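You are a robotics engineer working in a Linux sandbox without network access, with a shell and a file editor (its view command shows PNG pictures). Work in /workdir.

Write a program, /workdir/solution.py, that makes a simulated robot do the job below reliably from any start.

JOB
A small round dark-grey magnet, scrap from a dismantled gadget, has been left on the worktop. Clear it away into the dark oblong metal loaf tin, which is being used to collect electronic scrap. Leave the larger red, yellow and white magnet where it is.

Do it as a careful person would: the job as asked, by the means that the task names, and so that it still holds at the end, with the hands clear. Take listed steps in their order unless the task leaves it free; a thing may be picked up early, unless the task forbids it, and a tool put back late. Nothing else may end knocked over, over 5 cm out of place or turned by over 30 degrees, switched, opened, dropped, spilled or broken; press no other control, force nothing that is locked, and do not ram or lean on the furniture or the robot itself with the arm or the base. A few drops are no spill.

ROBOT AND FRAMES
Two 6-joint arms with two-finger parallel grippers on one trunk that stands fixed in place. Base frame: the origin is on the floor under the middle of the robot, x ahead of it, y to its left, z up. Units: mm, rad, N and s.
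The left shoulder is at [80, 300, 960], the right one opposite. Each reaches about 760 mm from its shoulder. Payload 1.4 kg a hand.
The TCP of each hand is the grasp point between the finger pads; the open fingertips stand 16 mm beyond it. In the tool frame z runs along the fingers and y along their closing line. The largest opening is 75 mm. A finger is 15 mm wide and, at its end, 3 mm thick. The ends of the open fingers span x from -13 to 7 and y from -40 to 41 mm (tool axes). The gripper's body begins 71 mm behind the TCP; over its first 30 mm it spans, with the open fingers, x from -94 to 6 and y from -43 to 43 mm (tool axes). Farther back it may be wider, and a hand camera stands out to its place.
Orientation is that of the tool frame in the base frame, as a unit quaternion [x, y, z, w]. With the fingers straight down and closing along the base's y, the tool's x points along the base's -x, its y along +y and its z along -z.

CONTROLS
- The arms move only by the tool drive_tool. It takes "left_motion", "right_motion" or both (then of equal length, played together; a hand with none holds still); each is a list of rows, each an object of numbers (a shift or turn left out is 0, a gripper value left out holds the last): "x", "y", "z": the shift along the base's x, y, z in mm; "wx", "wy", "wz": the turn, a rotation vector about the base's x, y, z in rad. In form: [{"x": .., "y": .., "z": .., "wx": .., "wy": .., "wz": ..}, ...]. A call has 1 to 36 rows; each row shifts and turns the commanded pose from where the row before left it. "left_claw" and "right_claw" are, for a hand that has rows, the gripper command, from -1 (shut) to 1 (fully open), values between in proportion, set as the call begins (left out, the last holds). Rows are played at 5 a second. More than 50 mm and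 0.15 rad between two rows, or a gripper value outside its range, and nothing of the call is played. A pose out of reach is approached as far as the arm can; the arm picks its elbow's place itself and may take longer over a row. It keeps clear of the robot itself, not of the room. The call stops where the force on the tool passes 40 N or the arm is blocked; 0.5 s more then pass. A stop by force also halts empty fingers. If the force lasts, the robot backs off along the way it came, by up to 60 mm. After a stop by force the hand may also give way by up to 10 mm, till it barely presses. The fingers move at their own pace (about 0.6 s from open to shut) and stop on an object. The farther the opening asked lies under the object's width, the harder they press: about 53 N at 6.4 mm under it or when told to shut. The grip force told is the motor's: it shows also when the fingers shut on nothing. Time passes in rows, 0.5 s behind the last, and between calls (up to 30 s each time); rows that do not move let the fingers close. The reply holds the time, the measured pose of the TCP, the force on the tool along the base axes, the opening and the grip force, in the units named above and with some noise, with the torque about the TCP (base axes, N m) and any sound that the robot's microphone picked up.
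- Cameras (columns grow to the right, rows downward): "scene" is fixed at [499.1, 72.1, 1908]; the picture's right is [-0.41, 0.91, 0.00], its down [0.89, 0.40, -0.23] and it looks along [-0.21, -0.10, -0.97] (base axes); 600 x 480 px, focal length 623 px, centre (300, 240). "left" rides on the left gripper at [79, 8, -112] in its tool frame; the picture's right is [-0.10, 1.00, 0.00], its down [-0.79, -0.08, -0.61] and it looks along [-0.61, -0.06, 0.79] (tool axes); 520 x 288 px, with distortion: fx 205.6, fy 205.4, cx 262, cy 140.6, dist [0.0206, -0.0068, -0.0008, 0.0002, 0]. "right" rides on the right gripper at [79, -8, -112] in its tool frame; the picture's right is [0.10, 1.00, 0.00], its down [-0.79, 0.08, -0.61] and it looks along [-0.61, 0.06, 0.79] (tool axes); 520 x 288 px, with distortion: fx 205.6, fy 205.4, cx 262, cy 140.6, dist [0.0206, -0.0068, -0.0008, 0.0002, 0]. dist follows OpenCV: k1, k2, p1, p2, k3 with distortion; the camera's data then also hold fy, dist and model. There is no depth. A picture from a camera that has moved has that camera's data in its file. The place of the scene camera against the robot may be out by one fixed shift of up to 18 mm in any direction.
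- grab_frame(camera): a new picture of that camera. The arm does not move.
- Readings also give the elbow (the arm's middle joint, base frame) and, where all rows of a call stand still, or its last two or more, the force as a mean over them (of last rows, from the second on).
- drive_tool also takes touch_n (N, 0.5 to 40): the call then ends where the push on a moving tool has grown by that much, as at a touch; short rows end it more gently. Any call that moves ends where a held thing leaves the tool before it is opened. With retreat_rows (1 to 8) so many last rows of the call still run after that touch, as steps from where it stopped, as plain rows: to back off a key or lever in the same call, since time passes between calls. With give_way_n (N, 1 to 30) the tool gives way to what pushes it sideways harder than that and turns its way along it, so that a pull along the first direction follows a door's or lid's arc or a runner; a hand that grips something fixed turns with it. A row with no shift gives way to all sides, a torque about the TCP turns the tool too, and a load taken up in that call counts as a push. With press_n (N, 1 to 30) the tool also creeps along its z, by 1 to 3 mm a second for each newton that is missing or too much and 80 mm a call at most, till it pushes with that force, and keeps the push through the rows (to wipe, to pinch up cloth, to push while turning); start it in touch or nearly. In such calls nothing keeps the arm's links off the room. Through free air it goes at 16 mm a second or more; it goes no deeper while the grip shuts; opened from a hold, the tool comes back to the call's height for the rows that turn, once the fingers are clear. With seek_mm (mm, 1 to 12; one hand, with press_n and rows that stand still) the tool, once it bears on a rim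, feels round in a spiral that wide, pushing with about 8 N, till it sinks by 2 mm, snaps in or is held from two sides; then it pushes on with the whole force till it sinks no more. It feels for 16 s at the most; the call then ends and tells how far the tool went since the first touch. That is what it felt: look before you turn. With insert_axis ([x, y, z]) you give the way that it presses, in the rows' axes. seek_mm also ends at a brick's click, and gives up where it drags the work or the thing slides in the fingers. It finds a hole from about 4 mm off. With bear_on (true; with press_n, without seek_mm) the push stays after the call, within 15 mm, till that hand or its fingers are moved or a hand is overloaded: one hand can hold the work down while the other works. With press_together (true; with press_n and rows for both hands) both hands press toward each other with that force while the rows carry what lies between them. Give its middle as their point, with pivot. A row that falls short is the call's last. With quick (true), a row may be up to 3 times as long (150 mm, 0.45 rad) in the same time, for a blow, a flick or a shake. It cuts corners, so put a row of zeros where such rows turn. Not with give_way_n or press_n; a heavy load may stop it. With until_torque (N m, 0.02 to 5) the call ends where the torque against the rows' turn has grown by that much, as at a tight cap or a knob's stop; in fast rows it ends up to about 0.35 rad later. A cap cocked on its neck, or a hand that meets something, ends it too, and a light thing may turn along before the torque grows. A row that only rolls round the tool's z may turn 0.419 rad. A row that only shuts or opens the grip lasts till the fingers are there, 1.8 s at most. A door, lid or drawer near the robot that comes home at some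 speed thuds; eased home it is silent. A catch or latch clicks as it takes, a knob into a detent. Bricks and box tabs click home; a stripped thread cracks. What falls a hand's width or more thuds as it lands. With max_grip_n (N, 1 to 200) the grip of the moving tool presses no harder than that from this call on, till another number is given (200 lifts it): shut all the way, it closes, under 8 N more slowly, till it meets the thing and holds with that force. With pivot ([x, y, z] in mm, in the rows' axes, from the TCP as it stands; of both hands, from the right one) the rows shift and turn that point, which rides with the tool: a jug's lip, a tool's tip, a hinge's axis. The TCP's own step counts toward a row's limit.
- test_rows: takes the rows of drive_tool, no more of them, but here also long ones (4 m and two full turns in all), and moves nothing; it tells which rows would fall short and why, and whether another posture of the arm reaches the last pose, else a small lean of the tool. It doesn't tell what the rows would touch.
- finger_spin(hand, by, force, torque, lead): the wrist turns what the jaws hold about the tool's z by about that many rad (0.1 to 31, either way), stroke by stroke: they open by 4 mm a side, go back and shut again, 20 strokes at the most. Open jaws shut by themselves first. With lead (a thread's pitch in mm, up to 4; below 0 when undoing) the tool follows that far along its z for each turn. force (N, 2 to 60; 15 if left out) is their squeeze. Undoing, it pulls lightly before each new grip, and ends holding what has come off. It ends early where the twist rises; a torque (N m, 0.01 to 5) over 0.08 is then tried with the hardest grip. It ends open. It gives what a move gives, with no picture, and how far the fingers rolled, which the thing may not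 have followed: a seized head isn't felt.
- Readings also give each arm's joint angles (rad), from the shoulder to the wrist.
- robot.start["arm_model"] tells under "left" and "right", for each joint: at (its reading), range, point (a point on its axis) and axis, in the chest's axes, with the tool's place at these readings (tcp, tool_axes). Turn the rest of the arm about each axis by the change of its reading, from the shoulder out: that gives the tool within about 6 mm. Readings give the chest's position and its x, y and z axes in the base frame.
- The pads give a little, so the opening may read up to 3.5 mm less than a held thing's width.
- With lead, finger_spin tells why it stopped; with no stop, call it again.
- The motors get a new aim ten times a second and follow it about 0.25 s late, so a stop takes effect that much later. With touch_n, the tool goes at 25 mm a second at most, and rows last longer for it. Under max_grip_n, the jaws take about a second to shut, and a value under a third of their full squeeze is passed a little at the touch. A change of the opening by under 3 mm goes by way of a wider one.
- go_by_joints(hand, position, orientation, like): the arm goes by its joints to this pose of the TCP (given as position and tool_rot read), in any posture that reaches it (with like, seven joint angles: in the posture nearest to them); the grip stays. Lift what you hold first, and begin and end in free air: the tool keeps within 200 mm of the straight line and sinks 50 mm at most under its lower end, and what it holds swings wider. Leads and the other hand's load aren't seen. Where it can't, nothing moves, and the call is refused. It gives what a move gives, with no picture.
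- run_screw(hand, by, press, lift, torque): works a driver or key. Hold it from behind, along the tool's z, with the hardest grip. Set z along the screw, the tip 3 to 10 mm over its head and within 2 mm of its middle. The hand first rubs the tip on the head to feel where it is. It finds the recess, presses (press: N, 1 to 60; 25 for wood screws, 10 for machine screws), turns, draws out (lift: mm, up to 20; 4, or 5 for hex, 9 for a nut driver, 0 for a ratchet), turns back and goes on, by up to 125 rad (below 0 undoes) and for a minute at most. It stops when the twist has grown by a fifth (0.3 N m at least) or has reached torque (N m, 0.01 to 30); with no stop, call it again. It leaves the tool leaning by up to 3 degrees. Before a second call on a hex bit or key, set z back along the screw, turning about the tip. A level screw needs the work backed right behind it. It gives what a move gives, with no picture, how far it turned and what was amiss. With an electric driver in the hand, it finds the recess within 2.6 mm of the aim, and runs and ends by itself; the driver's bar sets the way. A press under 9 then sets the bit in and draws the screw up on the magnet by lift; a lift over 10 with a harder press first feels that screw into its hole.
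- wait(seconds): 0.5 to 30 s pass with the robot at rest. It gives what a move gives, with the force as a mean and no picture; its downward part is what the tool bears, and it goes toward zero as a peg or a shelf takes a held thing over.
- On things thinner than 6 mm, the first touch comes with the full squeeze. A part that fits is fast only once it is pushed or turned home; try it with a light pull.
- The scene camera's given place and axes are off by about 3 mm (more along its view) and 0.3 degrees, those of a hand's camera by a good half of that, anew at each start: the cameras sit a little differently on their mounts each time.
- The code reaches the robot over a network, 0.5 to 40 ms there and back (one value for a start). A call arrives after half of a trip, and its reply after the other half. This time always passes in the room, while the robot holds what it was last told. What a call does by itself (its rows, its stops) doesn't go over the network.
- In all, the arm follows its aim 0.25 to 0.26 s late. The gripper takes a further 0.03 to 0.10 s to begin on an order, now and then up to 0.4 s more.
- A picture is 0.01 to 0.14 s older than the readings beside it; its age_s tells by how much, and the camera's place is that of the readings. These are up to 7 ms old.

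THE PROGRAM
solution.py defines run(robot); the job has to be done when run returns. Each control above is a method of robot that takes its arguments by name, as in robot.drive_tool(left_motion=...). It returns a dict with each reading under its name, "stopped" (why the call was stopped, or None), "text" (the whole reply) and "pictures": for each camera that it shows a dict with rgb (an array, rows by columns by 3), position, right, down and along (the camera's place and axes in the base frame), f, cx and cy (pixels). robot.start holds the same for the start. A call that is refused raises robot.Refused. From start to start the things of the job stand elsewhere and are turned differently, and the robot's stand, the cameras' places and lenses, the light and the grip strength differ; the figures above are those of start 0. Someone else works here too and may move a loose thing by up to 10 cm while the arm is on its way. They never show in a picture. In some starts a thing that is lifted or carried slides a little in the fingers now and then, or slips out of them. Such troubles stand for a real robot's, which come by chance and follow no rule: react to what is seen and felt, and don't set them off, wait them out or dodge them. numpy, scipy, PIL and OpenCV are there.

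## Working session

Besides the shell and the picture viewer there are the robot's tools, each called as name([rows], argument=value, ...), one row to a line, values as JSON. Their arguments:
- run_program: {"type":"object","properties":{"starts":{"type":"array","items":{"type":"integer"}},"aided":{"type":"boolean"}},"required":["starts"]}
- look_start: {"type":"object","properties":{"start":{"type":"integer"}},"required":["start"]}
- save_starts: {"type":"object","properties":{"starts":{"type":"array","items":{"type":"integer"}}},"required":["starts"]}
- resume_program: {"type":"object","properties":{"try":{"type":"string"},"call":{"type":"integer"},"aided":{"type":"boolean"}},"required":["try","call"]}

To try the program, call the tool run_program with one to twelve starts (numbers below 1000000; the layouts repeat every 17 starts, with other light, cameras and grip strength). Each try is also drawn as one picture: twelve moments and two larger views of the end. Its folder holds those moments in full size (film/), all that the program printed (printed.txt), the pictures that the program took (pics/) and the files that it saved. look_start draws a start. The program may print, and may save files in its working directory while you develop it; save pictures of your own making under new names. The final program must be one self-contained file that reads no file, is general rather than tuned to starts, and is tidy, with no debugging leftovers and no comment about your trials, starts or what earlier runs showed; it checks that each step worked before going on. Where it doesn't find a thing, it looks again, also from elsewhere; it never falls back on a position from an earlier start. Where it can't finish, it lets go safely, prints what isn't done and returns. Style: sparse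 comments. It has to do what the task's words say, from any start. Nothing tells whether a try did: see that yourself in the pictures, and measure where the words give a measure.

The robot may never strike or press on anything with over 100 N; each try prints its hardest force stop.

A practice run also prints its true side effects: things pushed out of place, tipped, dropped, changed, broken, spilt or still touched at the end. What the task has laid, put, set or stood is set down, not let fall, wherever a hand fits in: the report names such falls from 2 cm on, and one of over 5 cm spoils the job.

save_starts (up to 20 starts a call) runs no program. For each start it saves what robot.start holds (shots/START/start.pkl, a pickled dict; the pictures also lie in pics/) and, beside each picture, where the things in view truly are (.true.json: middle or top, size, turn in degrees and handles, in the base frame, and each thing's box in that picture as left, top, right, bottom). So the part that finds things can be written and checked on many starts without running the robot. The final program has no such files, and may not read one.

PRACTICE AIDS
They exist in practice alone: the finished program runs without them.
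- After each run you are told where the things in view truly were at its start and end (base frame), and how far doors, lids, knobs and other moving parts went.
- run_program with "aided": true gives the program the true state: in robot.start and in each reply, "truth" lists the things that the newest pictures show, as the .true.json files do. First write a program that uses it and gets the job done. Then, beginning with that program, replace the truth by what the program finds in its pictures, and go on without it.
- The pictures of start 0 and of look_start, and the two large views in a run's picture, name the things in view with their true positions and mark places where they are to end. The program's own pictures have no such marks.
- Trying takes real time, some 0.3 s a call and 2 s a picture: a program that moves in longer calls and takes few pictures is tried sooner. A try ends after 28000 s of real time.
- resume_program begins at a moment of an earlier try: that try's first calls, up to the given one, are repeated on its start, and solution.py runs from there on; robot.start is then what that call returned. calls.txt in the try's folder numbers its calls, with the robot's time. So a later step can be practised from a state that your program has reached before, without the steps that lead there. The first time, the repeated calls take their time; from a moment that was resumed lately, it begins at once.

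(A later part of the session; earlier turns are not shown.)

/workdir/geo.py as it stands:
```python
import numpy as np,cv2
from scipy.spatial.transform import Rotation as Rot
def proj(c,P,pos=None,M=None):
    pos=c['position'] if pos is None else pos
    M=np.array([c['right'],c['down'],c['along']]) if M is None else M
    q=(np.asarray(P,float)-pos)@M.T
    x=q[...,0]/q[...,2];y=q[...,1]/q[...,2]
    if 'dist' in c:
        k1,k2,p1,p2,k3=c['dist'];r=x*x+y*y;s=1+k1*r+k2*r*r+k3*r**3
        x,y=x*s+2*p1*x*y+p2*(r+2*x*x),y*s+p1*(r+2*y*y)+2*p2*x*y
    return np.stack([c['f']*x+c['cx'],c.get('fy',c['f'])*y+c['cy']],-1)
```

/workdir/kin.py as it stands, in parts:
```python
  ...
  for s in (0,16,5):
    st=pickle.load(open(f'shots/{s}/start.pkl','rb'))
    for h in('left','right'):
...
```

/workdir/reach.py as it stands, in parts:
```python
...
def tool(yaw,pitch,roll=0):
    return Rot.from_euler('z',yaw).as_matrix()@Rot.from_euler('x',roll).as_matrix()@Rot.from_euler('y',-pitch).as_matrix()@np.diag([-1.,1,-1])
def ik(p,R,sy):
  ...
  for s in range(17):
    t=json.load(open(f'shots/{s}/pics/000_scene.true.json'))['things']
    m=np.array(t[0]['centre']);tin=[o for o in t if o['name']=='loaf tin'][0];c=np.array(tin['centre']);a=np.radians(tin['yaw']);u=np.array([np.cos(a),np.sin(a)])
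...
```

View /workdir/m0.png

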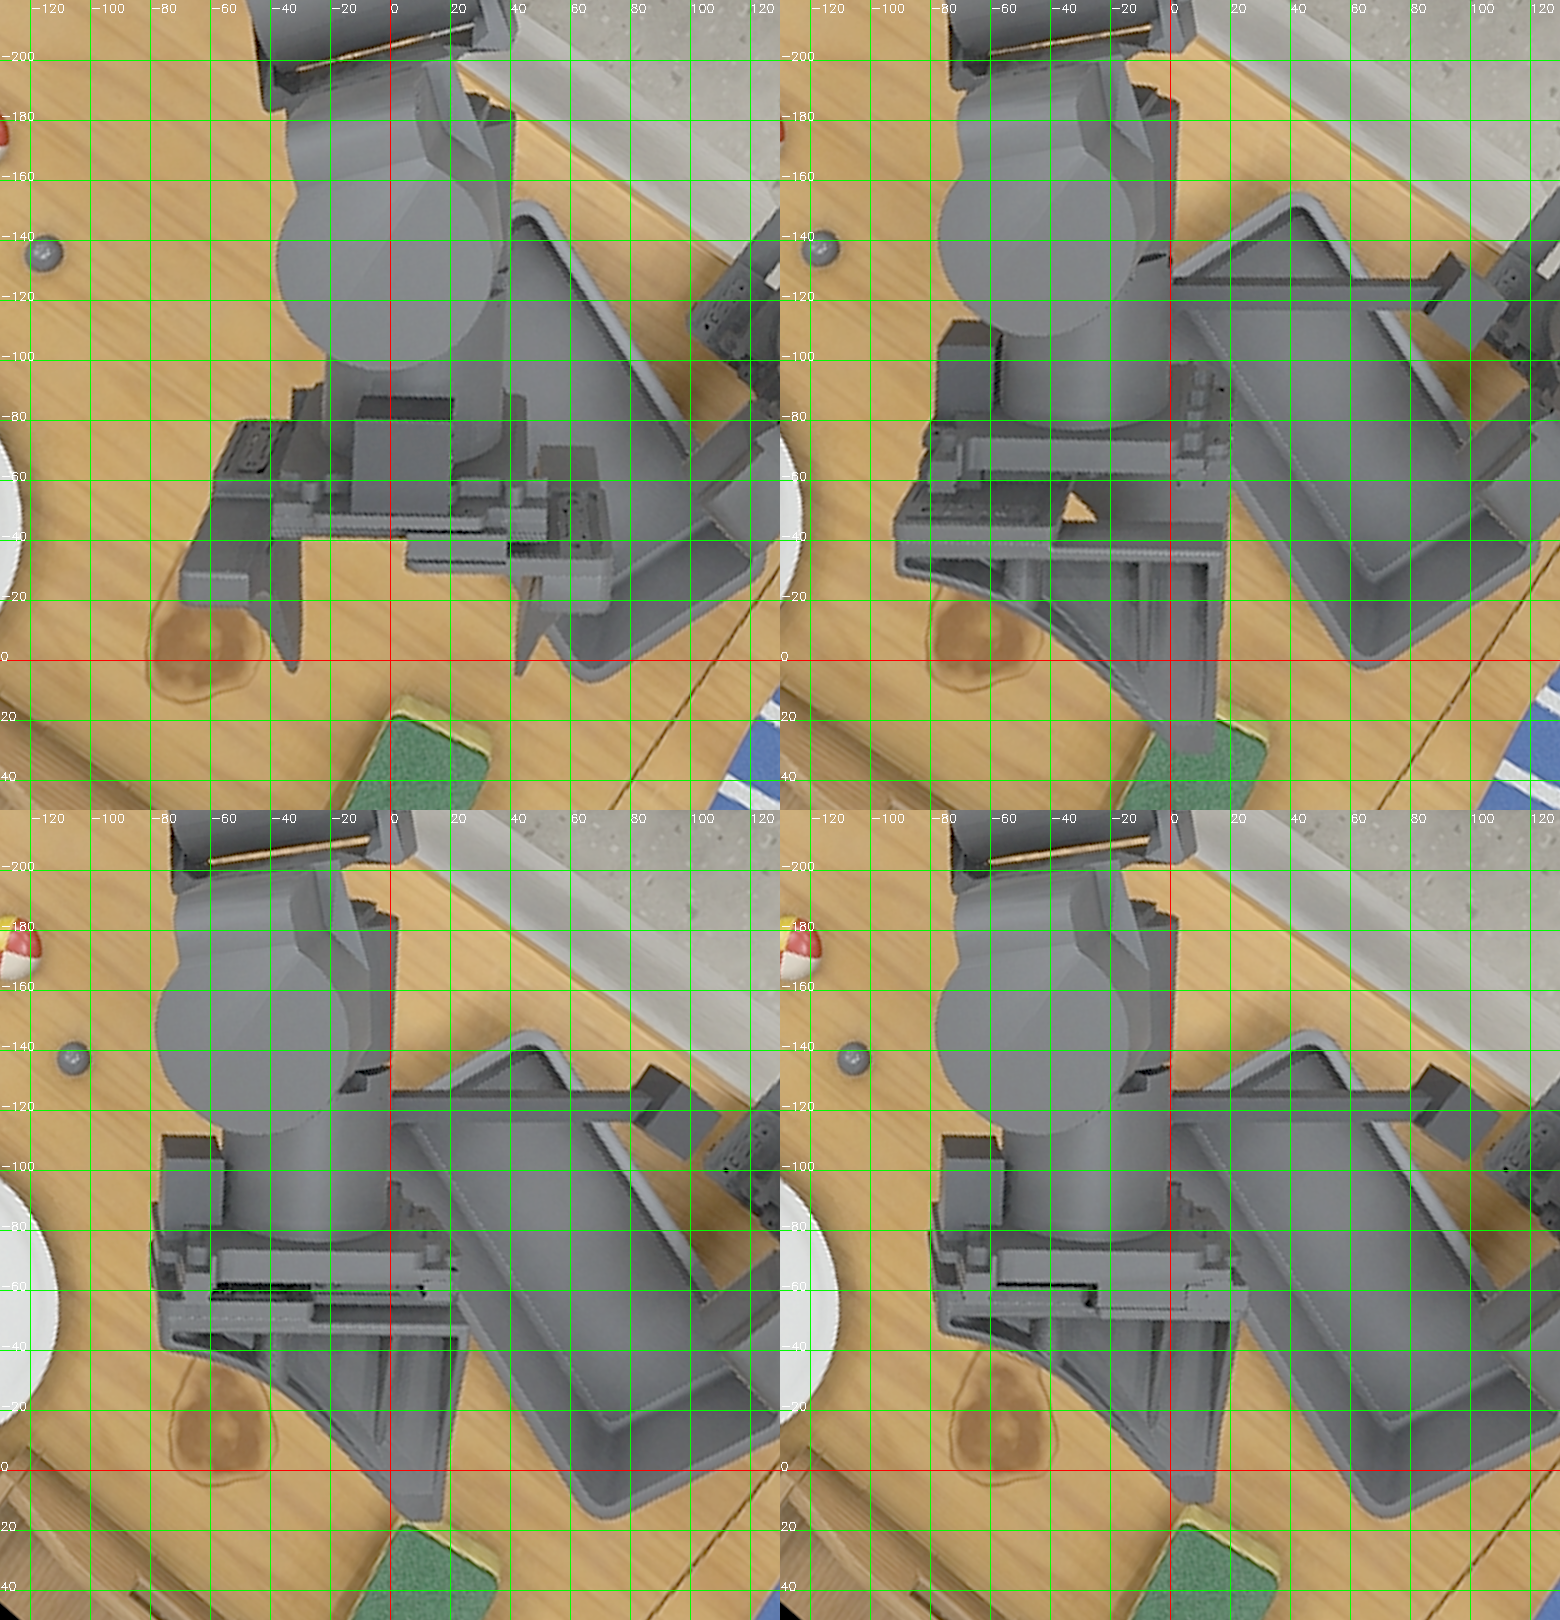

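```bash
cd /workdir; python3 - <<'E'
import pickle,cv2,numpy as np
from geo import *
L=pickle.load(open('/workdir/runs/002_start1/log.pkl','rb'))
outs=[]
a=np.linspace(0,2*np.pi,60)
def circ(c,r,z): return np.stack([c[0]+r*np.cos(a),c[1]+r*np.sin(a),0*a+z],-1)
for t,r in L:
    if t.startswith('over') and 'right' in r.get('pictures',{}):
        c=r['pictures']['right'];S=3
        im=cv2.resize(c['rgb'][...,::-1],None,fx=S,fy=S,interpolation=cv2.INTER_CUBIC)
        for cc,rr,z in(((582,-154),11,910),((550,-230),21,910),((710,-320),50,916),((770,-150),99,930)):
            cv2.polylines(im,[(proj(c,circ(cc,rr,z))*S).astype(np.int32)],True,(0,255,0),1)
        outs.append(im[:500,200:1100]);last=c
        print(c['position'],[ (o['name'],o.get('box')) for o in r['truth']])
z=cv2.resize(last['rgb'][90:150,238:298,::-1],(500,500),interpolation=cv2.INTER_CUBIC)
z=(255*(z/255.)**0.6).astype(np.uint8)
outs.append(np.hstack([z,z[:,:400]*0]))
cv2.imwrite('m0.png',np.vstack([np.hstack(outs[:2]),np.hstack(outs[2:])]))
E
```

```text
[ 421.8 -208.5 1087. ] [('fridge magnet', None), ('loaf tin', None), ('fridge magnet', None), ('coaster', None), ('side plate', None), ('dish cloth', None), ('teaspoon', None), ('tumbler', None), ('sponge', None)]
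[ 443.2 -202.1 1022.6] [('fridge magnet', None), ('loaf tin', None), ('fridge magnet', None), ('side plate', None), ('coaster', None), ('tumbler', None), ('dish cloth', None), ('sponge', None)]
[ 457.9 -198.3  989. ] [('fridge magnet', None), ('loaf tin', None), ('fridge magnet', None), ('side plate', None), ('coaster', None), ('tumbler', None), ('dish cloth', None), ('sponge', None)]
```

View /workdir/m0.png

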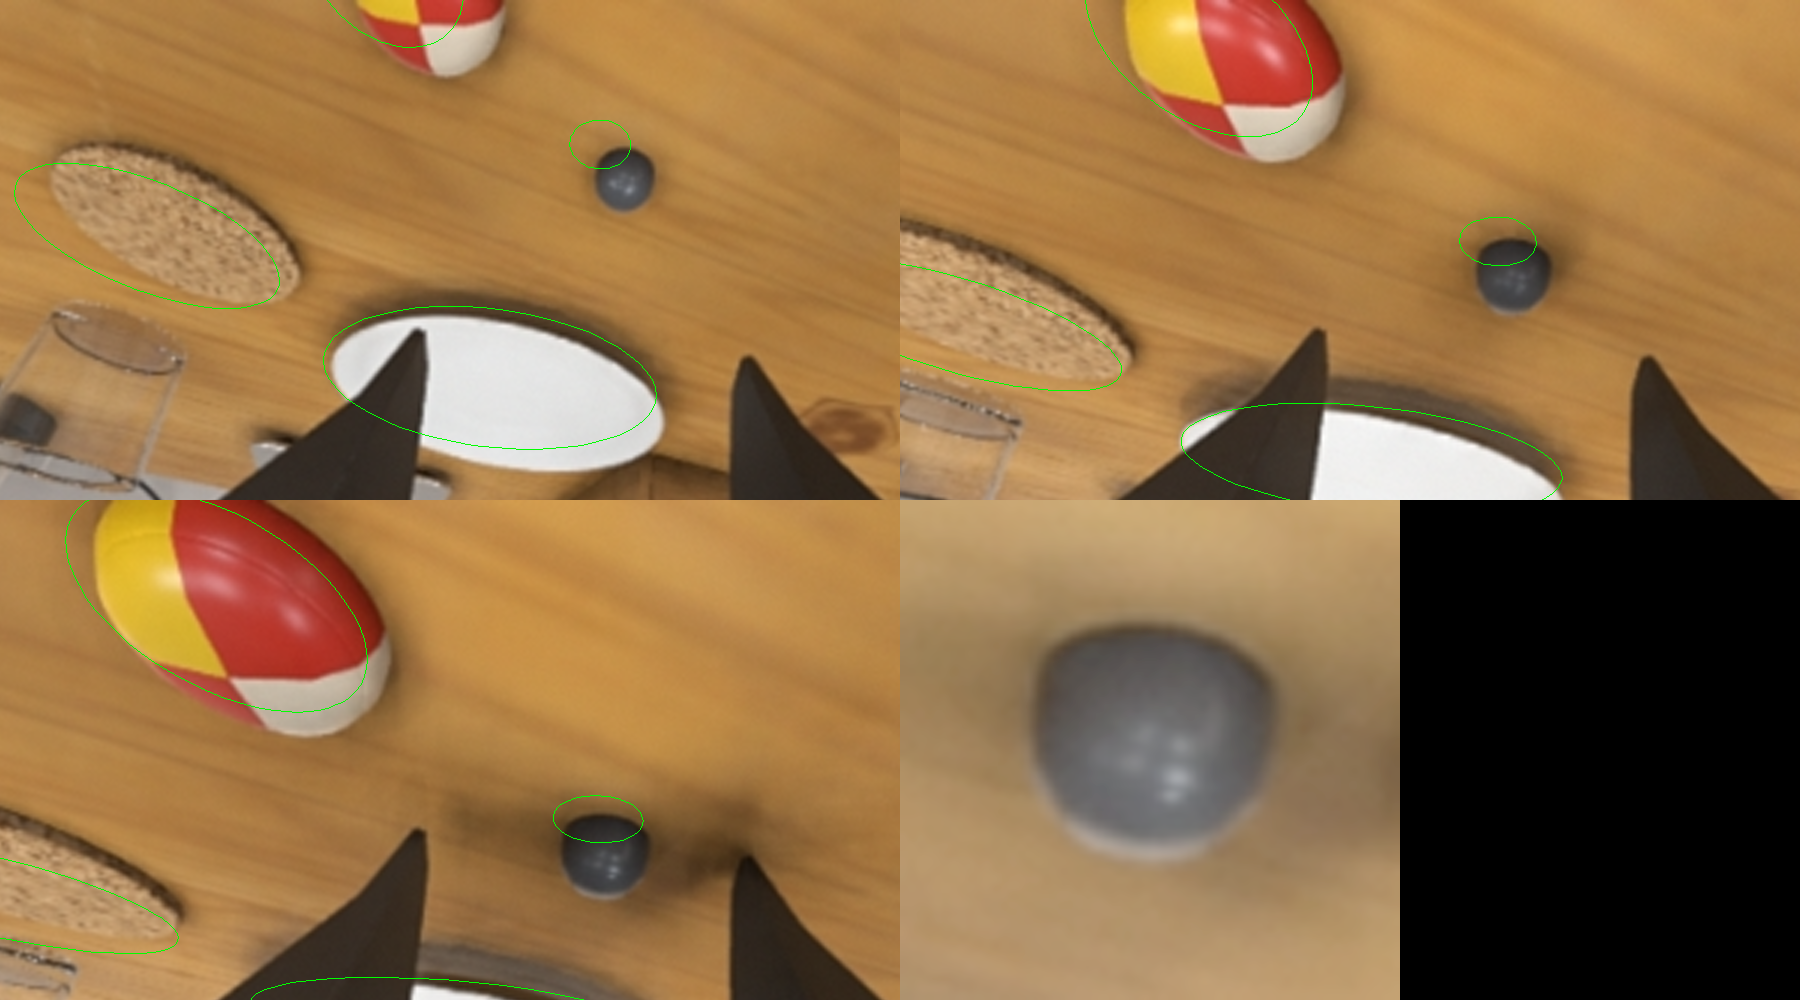

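```bash
cd /workdir; python3 - <<'E'
import pickle,cv2,numpy as np,json
from geo import *
outs=[]
for s in (2,7,9):
    st=pickle.load(open(f'shots/{s}/start.pkl','rb'));c=st['pictures']['scene']
    tin=[o for o in json.load(open(f'shots/{s}/pics/000_scene.true.json'))['things'] if o['name']=='loaf tin'][0]
    R=Rot.from_euler('z',tin['yaw'],degrees=True).as_matrix()
    row=[]
    for z in (980,912):
        a,b=np.meshgrid(np.arange(-150,150,1/3),np.arange(-85,85,1/3))
        P=np.stack([a,b,a*0],-1)@R.T+[*tin['centre'][:2],z]
        uv=proj(c,P).astype(np.float32)-.5
        im=cv2.remap(c['rgb'][...,::-1],uv[...,0],uv[...,1],cv2.INTER_CUBIC)
        im=(255*(im/255.)**0.7).astype(np.uint8)
        for k in range(-140,150,20): cv2.line(im,((k+150)*3,0),((k+150)*3,900),(0,160,0) if k else (0,0,255),1);cv2.putText(im,str(k),((k+150)*3,12),0,0.4,(255,255,255))
        for k in range(-80,85,20): cv2.line(im,(0,(k+85)*3),(900,(k+85)*3),(0,160,0) if k else (0,0,255),1);cv2.putText(im,str(k),(0,(k+85)*3),0,0.4,(255,255,255))
        row.append(im)
    outs.append(np.hstack(row))
cv2.imwrite('m0.png',np.vstack(outs))
E
```

```text
(no output)
```

View /workdir/m0.png

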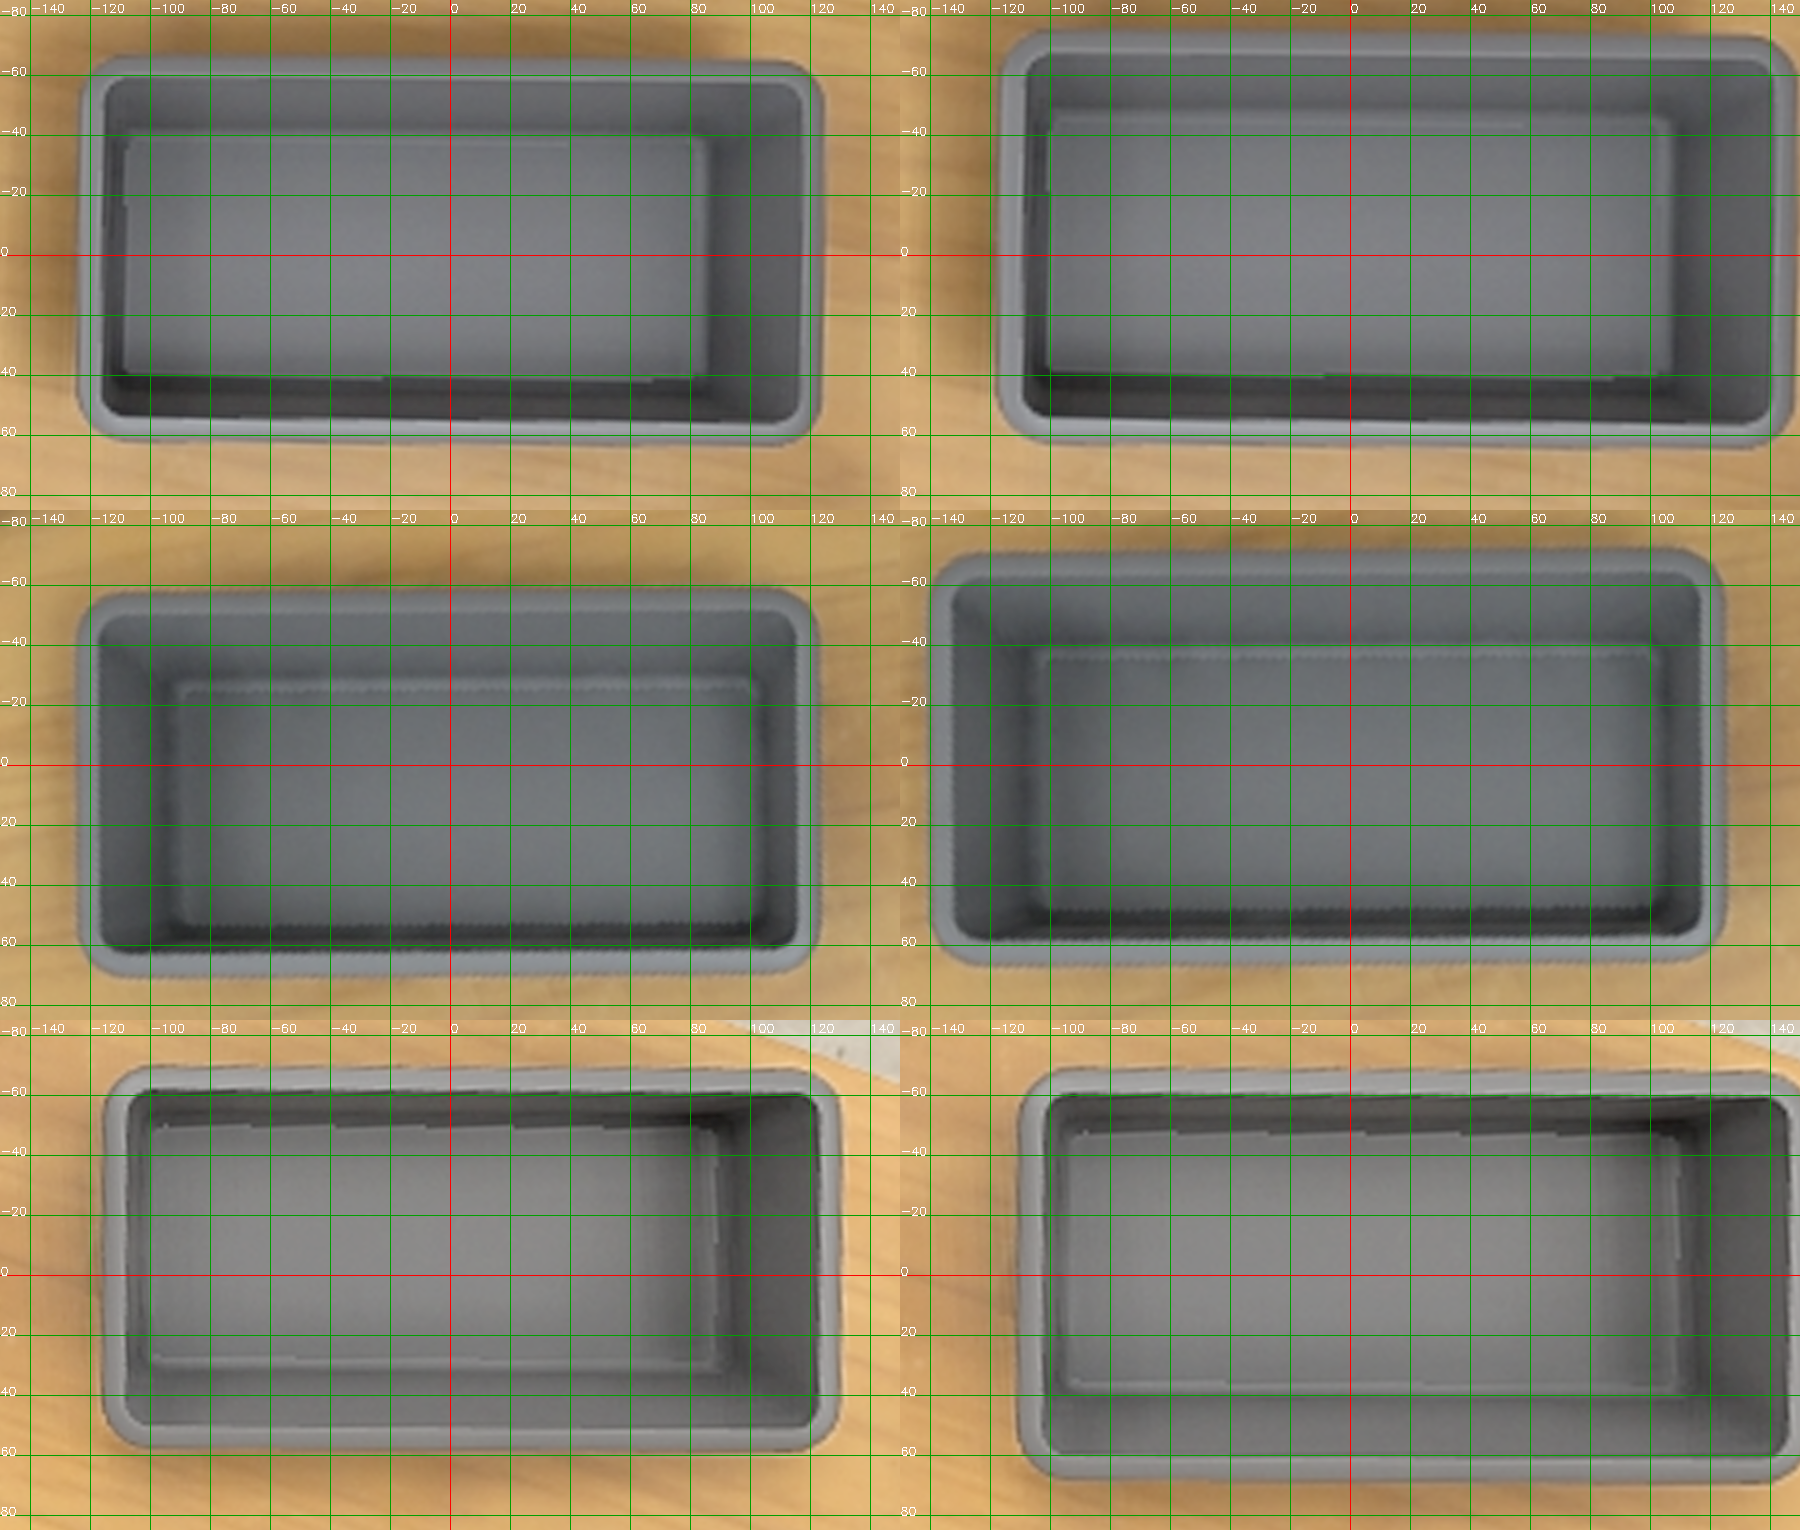

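```bash
cd /workdir; cat > clear.py <<'E'
import numpy as np,json
from reach import tool,ik
def seg(a,b,n): return np.linspace(a,b,n)
def hand(w,side):
    P=[]
    for s in(1,-1):
        for a,b in(((6,3,16),(12,28,-50)),((-8,3,16),(-45,28,-35)),((-45,28,-35),(-90,28,-45)),((12,28,-50),(-90,28,-50)),((12,28,-50),(12,28,-62))):
            q=seg(a,b,9);q[:,1]=s*(q[:,1]+w/2);P.append(q)
        P.append(seg((10,46*s,-62),(-94,46*s,-62),9));P.append(seg((10,46*s,-62),(10,46*s,-95),4))
    P.append(seg((10,-46,-62),(10,46,-62),9));P.append(seg((-94,-46,-62),(-94,46,-62),9));P.append(seg((10,-46,-90),(10,46,-90),9))
    P=np.vstack(P);P=np.c_[P,np.zeros(len(P))]
    st=np.c_[seg((-10,0,-120),(75,8*side,-120),8),np.full(8,7)]
    return np.vstack([P,st,[[86,8*side,-121,17]]])
def tin_dist(P,c,yaw):
    d=P[...,:2]-c[:2];u=np.abs(d[...,0]*np.cos(yaw)+d[...,1]*np.sin(yaw));v=np.abs(-d[...,0]*np.sin(yaw)+d[...,1]*np.cos(yaw));z=P[...,2]-910
    a=u-110;b=v-50
    r=np.hypot(np.maximum(a,0),np.maximum(b,0))+np.minimum(np.maximum(a,b),0)-15
    t=np.clip(z/70,0,1)
    inner=-21+13*t
    h=np.maximum(inner-r,r);vv=z-70
    return np.hypot(np.maximum(h,0),np.maximum(vv,0))+np.minimum(np.maximum(h,vv),0)
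if __name__=='__main__':
  for s in range(17):
    t=json.load(open(f'shots/{s}/pics/000_scene.true.json'))['things']
    tin=[o for o in t if o['name']=='loaf tin'][0];c=np.array(tin['centre']);a=np.radians(tin['yaw']);u=np.array([np.cos(a),np.sin(a),0]);v=np.array([-u[1],u[0],0])
    out=[]
    for sy in(-300,300):
        H=hand(30,np.sign(sy));az=np.arctan2(c[1]-sy,c[0]-60);best=(-99,)
        pos=np.array([[c[0],c[1],928]+k*u+j*v for k in range(-80,81,10) for j in range(-24,25,8)])
        for dy in range(-90,91,10):
          for pitch in range(-10,51,5):
           for roll in (-10,0,10):
            R=tool(az+np.radians(dy),np.radians(pitch),np.radians(roll))
            Q=pos[:,None]+H[:,:3]@R.T
            cl=(tin_dist(Q,c,a)-H[:,3]).min(1)
            for i in np.argsort(-cl):
                if cl[i]<=best[0]:break
                d,an=ik(pos[i],R,sy)
                if d<508 and abs(an[2])<110: best=(round(cl[i],1),dy,pitch,roll,int((pos[i]-c)@u),int((pos[i]-c)@v));break
        out.append(best)
    print(s,*[tuple(float(x) for x in o) for o in out],flush=True)
E
time python3 clear.py
```

```text
0 (17.6, -50.0, 30.0, 0.0, -40.0, -8.0) (17.1, 30.0, 30.0, 0.0, -10.0, -8.0)
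1 (10.6, -60.0, 40.0, 10.0, -40.0, -16.0) (18.1, 0.0, 30.0, 0.0, 19.0, -7.0)
2 (10.1, -40.0, 35.0, 10.0, -39.0, -8.0) (19.0, 10.0, 30.0, 0.0, 39.0, -7.0)
3 (11.8, -60.0, 35.0, 10.0, 40.0, 16.0) (17.2, 0.0, 30.0, 0.0, 20.0, 7.0)
4 (-5.2, -30.0, 50.0, 10.0, 60.0, -24.0) (16.9, 20.0, 30.0, 0.0, -50.0, 7.0)
5 (10.4, 50.0, 40.0, -10.0, -30.0, 16.0) (18.0, -50.0, 30.0, 0.0, -30.0, -7.0)
6 (18.0, 80.0, 30.0, 0.0, -50.0, 8.0) (17.2, -40.0, 30.0, 0.0, -49.0, -8.0)
7 (6.9, -10.0, 45.0, 10.0, -9.0, -15.0) (12.9, 30.0, 35.0, -10.0, 40.0, -7.0)
8 (13.3, 60.0, 35.0, -10.0, -39.0, 16.0) (13.8, -60.0, 30.0, 10.0, -39.0, -8.0)
9 (13.3, -60.0, 35.0, 10.0, 40.0, 15.0) (16.8, 0.0, 30.0, 0.0, 50.0, 8.0)
10 (6.7, 20.0, 45.0, -10.0, -30.0, 16.0) (19.2, -80.0, 30.0, 0.0, -40.0, -8.0)
11 (13.5, 30.0, 35.0, -10.0, -29.0, 8.0) (17.4, -70.0, 30.0, 0.0, 50.0, -7.0)
12 (14.0, 10.0, 35.0, 0.0, 10.0, -15.0) (18.4, 80.0, 30.0, 0.0, 49.0, -7.0)
13 (7.9, -40.0, 45.0, 10.0, 30.0, -8.0) (18.7, -70.0, 30.0, 0.0, 30.0, 7.0)
14 (11.3, -50.0, 35.0, 10.0, -39.0, -8.0) (17.1, 10.0, 30.0, 0.0, 39.0, -7.0)
15 (4.8, 20.0, 40.0, -10.0, 50.0, 16.0) (17.3, 0.0, 30.0, 0.0, 40.0, 7.0)
16 (19.3, -10.0, 30.0, 0.0, -10.0, 7.0) (18.3, 60.0, 30.0, 0.0, 29.0, 7.0)
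real	2m53.936s
user	2m18.145s
sys	0m34.708s
```

```bash
cd /workdir; cat > solution.py <<'E'
import pickle
import numpy as np
from scipy.spatial.transform import Rotation as Rot
np.set_printoptions(precision=1,suppress=True,linewidth=200)
UP = np.array([0., 0., 1.])
SIGN = {'left': 1, 'right': -1}
TABLE=910.

def tool_axes(yaw, pitch, roll=0.):
    angles = np.stack(np.broadcast_arrays(yaw, roll, -np.asarray(pitch)), -1)
    return Rot.from_euler('ZXY', angles).as_matrix() * [-1, 1, -1]

def reachable(side, p, R):
    w = p - 166.3 * R[..., 2] - 44 * R[..., 0] - [60, 300 * SIGN[side], 960]
    az = np.arctan2(w[..., 1], w[..., 0])
    out = np.stack([np.cos(az), np.sin(az), 0 * az], -1)
    z = R[..., 2]
    lean = np.arctan2((z * out).sum(-1), -z[..., 2])
    r = np.hypot(w[..., 0], w[..., 1]) - 20 - 74 * np.sin(lean)
    h = w[..., 2] + 74 * np.cos(lean)
    d = np.hypot(r, h)
    bend = np.arccos(np.clip((252.2 ** 2 + d * d - 264 ** 2) / (2 * 252.2 * d), -1, 1))
    wrist = np.pi / 2 + np.arctan2(h, r) - bend - 0.24 - lean
    x0 = -out * np.cos(lean)[..., None] - UP * np.sin(lean)[..., None]
    return (d < 508) & (d > 200) & (np.abs(wrist) < 1.48) & ((x0 * R[..., 0]).sum(-1) > -0.3)

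def hand_points(side, opening):
    parts = []
    for s in (1, -1):
        for a, b, n in (((6, 3, 16), (12, 28, -50), 8), ((-8, 3, 16), (-45, 28, -35), 7),
                        ((-45, 28, -35), (-90, 28, -45), 5), ((12, 28, -62), (-45, 28, -45), 4)):
            parts.append((np.linspace(a, b, n) + [0, opening / 2, 0]) * [1, s, 1])
        parts.append(np.linspace((10, 46 * s, -62), (-94, 46 * s, -62), 7))
    parts += [np.linspace((10, -46, z), (10, 46, z), 6) for z in (-62, -90)]
    body = np.vstack(parts)
    stick = np.linspace((-10, 0, -120), (86, 8 * SIGN[side], -121), 8)
    return np.vstack([body, stick]), np.r_[np.zeros(len(body)), np.full(7, 8.), 18.]

def tin_gap(P, tin):
    x, y, yaw = tin
    dx, dy, z = P[..., 0] - x, P[..., 1] - y, P[..., 2] - TABLE
    a = np.abs(dx * np.cos(yaw) + dy * np.sin(yaw)) - 110
    b = np.abs(dy * np.cos(yaw) - dx * np.sin(yaw)) - 50
    r = np.hypot(np.maximum(a, 0), np.maximum(b, 0)) + np.minimum(np.maximum(a, b), 0) - 15
    h = np.maximum(-21 + 13 * np.clip(z / 70, 0, 1) - r, r)
    v = z - 70
    return np.hypot(np.maximum(h, 0), np.maximum(v, 0)) + np.minimum(np.maximum(h, v), 0)

def tip_offset(R, lift):
    """From the magnet's foot to the TCP."""
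    corner = np.array([6., 0, 16])
    level = R[..., :, 0] * [1, 1, 0]
    level = level / np.linalg.norm(level, axis=-1, keepdims=True)
    return -R @ corner + level * 4 + UP * lift

def plan(side, spots, tin, opening, enough):
    az = np.arctan2(spots[:, 1].mean() - 300 * SIGN[side], spots[:, 0].mean() - 60)
    yaw, pitch, roll = (g.ravel() for g in np.meshgrid(np.radians(np.arange(-90, 91, 10)), np.radians(np.arange(21, 49, 3)), np.radians([-8, 0, 8]) if len(spots)>1 else [0.]))
    Rs = tool_axes(az + yaw, pitch, roll)
    cost = 2 * np.abs(yaw) + 12 * np.abs(roll) + 8 * np.abs(pitch - 0.45)
    ps = spots[:, None] + tip_offset(Rs, 0.)
    i, j = np.nonzero(reachable(side, ps, Rs[None]))
    if not len(i): return None
    pts, rad = hand_points(side, opening)
    def gap(p, R):
        Q = p[..., None, :] + pts @ np.swapaxes(R, -1, -2)
        return np.minimum((tin_gap(Q, tin) - rad).min(-1), Q[..., -1, 2] - rad[-1] - TABLE)
    g = np.concatenate([gap(ps[i[k:k + 2000], j[k:k + 2000]], Rs[j[k:k + 2000]]) for k in range(0, len(i), 2000)])
    best = None
    for k in np.argsort(cost[j] - np.minimum(g, enough))[:150]:
        p, R = ps[i[k], j[k]], Rs[j[k]]
        back = np.array([60, 300 * SIGN[side], p[2]]) - p
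        back /= np.linalg.norm(back)
        for lean in (0.3, 0.45, 0.6, 0.15, 0.):
            way = UP + lean * back
            line = p + np.linspace(0, 110, 12)[:, None] * way
            if not reachable(side, line, R).all(): continue
            clear = gap(line, R).min()
            score = min(clear, enough) - cost[j[k]]
            if best is None or score > best['score'] + 0.01:
                best = dict(score=score, clear=clear, p=p, R=R, way=way, back=back, spot=spots[i[k]], ang=np.degrees([yaw[j[k]],pitch[j[k]],roll[j[k]]]),lean=lean)
    return best

def tin_spots(tin):
    u, v = (g.ravel() for g in np.meshgrid(np.arange(-70, 71, 10), np.arange(-18, 19, 6)))
    c, s = np.cos(tin[2]), np.sin(tin[2])
    return np.stack([tin[0] + u * c - v * s, tin[1] + u * s + v * c, 0 * u + TABLE + 2], -1)

LOG=[]
class Arm:
    def __init__(self, robot, side):
        self.robot, self.side = robot, side
        self.read(robot.start)
    def read(self, reply):
        self.reply=reply
        self.p = np.array(reply[self.side + '_position'], float)
        self.R = Rot.from_quat(reply[self.side + '_tool_rot']).as_matrix()
        self.width = reply[self.side + '_gripper_width']
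        self.force = np.array(reply[self.side + '_force'])
    def move(self, p, R=None, step=35., opening=None, tag='', **options):
        shift = np.asarray(p, float) - self.p
        turn = np.zeros(3) if R is None else Rot.from_matrix(R @ self.R.T).as_rotvec()
        n = int(min(35, np.ceil(max(1, np.linalg.norm(shift) / step, np.linalg.norm(turn) / 0.1))))
        row = dict(zip(('x', 'y', 'z', 'wx', 'wy', 'wz'), map(float, np.r_[shift, turn] / n)))
        options[self.side + '_motion'] = [row] * n + [{'x': 0.}]
        if opening is not None: options[self.side + '_claw'] = opening / 37.5 - 1
        r=self.robot.drive_tool(**options);self.read(r)
        LOG.append((tag,self.side,r))
        print(tag,r['clock'],r['stopped'],'p',self.p,'err',self.p-p,'' if R is None else np.degrees(Rot.from_matrix(self.R@R.T).as_rotvec()),'F',self.force,'w',self.width,r[self.side+'_grip_force'],[l for l in r['text'].split('\n') if 'reach' in l or 'sound' in l or 'heard' in l])
    def pic(self,cam=None,tag=''):
        r=self.robot.grab_frame(camera=cam or self.side);LOG.append((tag,self.side,dict(r,arm=self.reply)));return r

def truth(r):
    m=[o for o in r['truth'] if o['name']=='fridge magnet' and o['size'][0]<30]
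    t=[o for o in r['truth'] if o['name']=='loaf tin']
    print('    truth',[(o['centre'],o['tilt']) for o in m],[(o['centre'],o['yaw']) for o in t])
    return np.array([*m[0]['centre'][:2],TABLE]) if m else None,np.array([*t[0]['centre'][:2],np.radians(t[0]['yaw'])]) if t else None

def run(robot):
    try: job(robot)
    finally: pickle.dump(LOG,open('log.pkl','wb'))
def job(robot):
    arms={s:Arm(robot,s) for s in SIGN}
    for s,a in arms.items():
        a.move([*a.p[:2],1030],tag='up');a.move([270,430*SIGN[s],1060],tool_axes(0,0.35),tag='park')
    mag,tin=truth(a.pic('scene','first'))
    opts=[]
    for s in SIGN:
        pk=plan(s,mag[None],tin,50,25);pl=plan(s,tin_spots(tin),tin,32,20)
        print(s,[None if q is None else (round(q['clear'],1),q['ang'],q['lean']) for q in(pk,pl)])
        if pk and pk['clear']>8: opts.append((pl['clear'] if pl else -99,s,pk,pl))
    _,s,pk,pl=max(opts,key=lambda o:o[0]);a=arms[s]
    R=pk['R']
    a.move(pk['p']+pk['way']*115+pk['back']*50,R,opening=50,tag='view');truth(a.pic(tag='mag0'));a.pic('scene','mag0')
    for h in(80,45,20):
        a.move(pk['p']+pk['way']*h,R,step=15,tag='app');m,_=truth(a.pic(tag='mag%d'%h))
        pk['p']=m+tip_offset(R,0)
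    a.move(pk['p']+UP*8,R,step=6,tag='app');a.pic(tag='mag8')
    a.move(pk['p']-UP*12,step=3,touch_n=4,tag='touch');truth(a.pic(tag='magt'))
    a.move(a.p,opening=0,max_grip_n=25,tag='close');a.move(a.p,tag='close2');truth(a.pic(tag='closed'))
    a.move(pk['p']+pk['way']*40,step=10,tag='lift');truth(a.pic(tag='lift'))
    a.move(pk['p']+pk['way']*125,R,step=25,tag='lift');truth(a.pic(tag='lift2'))
    if not pl or pl['clear']<3: return
    R=pl['R']
    a.move(pl['p']+pl['way']*125+pl['back']*90,R,step=25,tag='carry');_,t=truth(a.pic(tag='tin0'));a.pic('scene','tin0')
    if np.abs(t-tin).max()>2: tin=t;pl=plan(s,tin_spots(tin),tin,32,20);R=pl['R']
    for h in(110,70,35,15):
        a.move(pl['p']+pl['way']*h,R,step=15,tag='app');truth(a.pic(tag='tin%d'%h))
    a.pic('scene','tin15')
    a.move(pl['p']-UP*12,step=3,touch_n=4,tag='touch');truth(a.pic(tag='tint'))
    a.move(a.p,opening=32,tag='open');truth(a.pic(tag='open'))
    a.move(pl['p']+pl['way']*50,step=10,tag='lift');truth(a.pic(tag='out'))
    a.move(pl['p']+pl['way']*125,step=25,tag='lift');truth(a.pic(tag='out2'))
    a.move([270,430*SIGN[s],1060],tool_axes(0,0.35),tag='park');truth(a.pic('scene','end'))
E
```

```text
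(no output)
```

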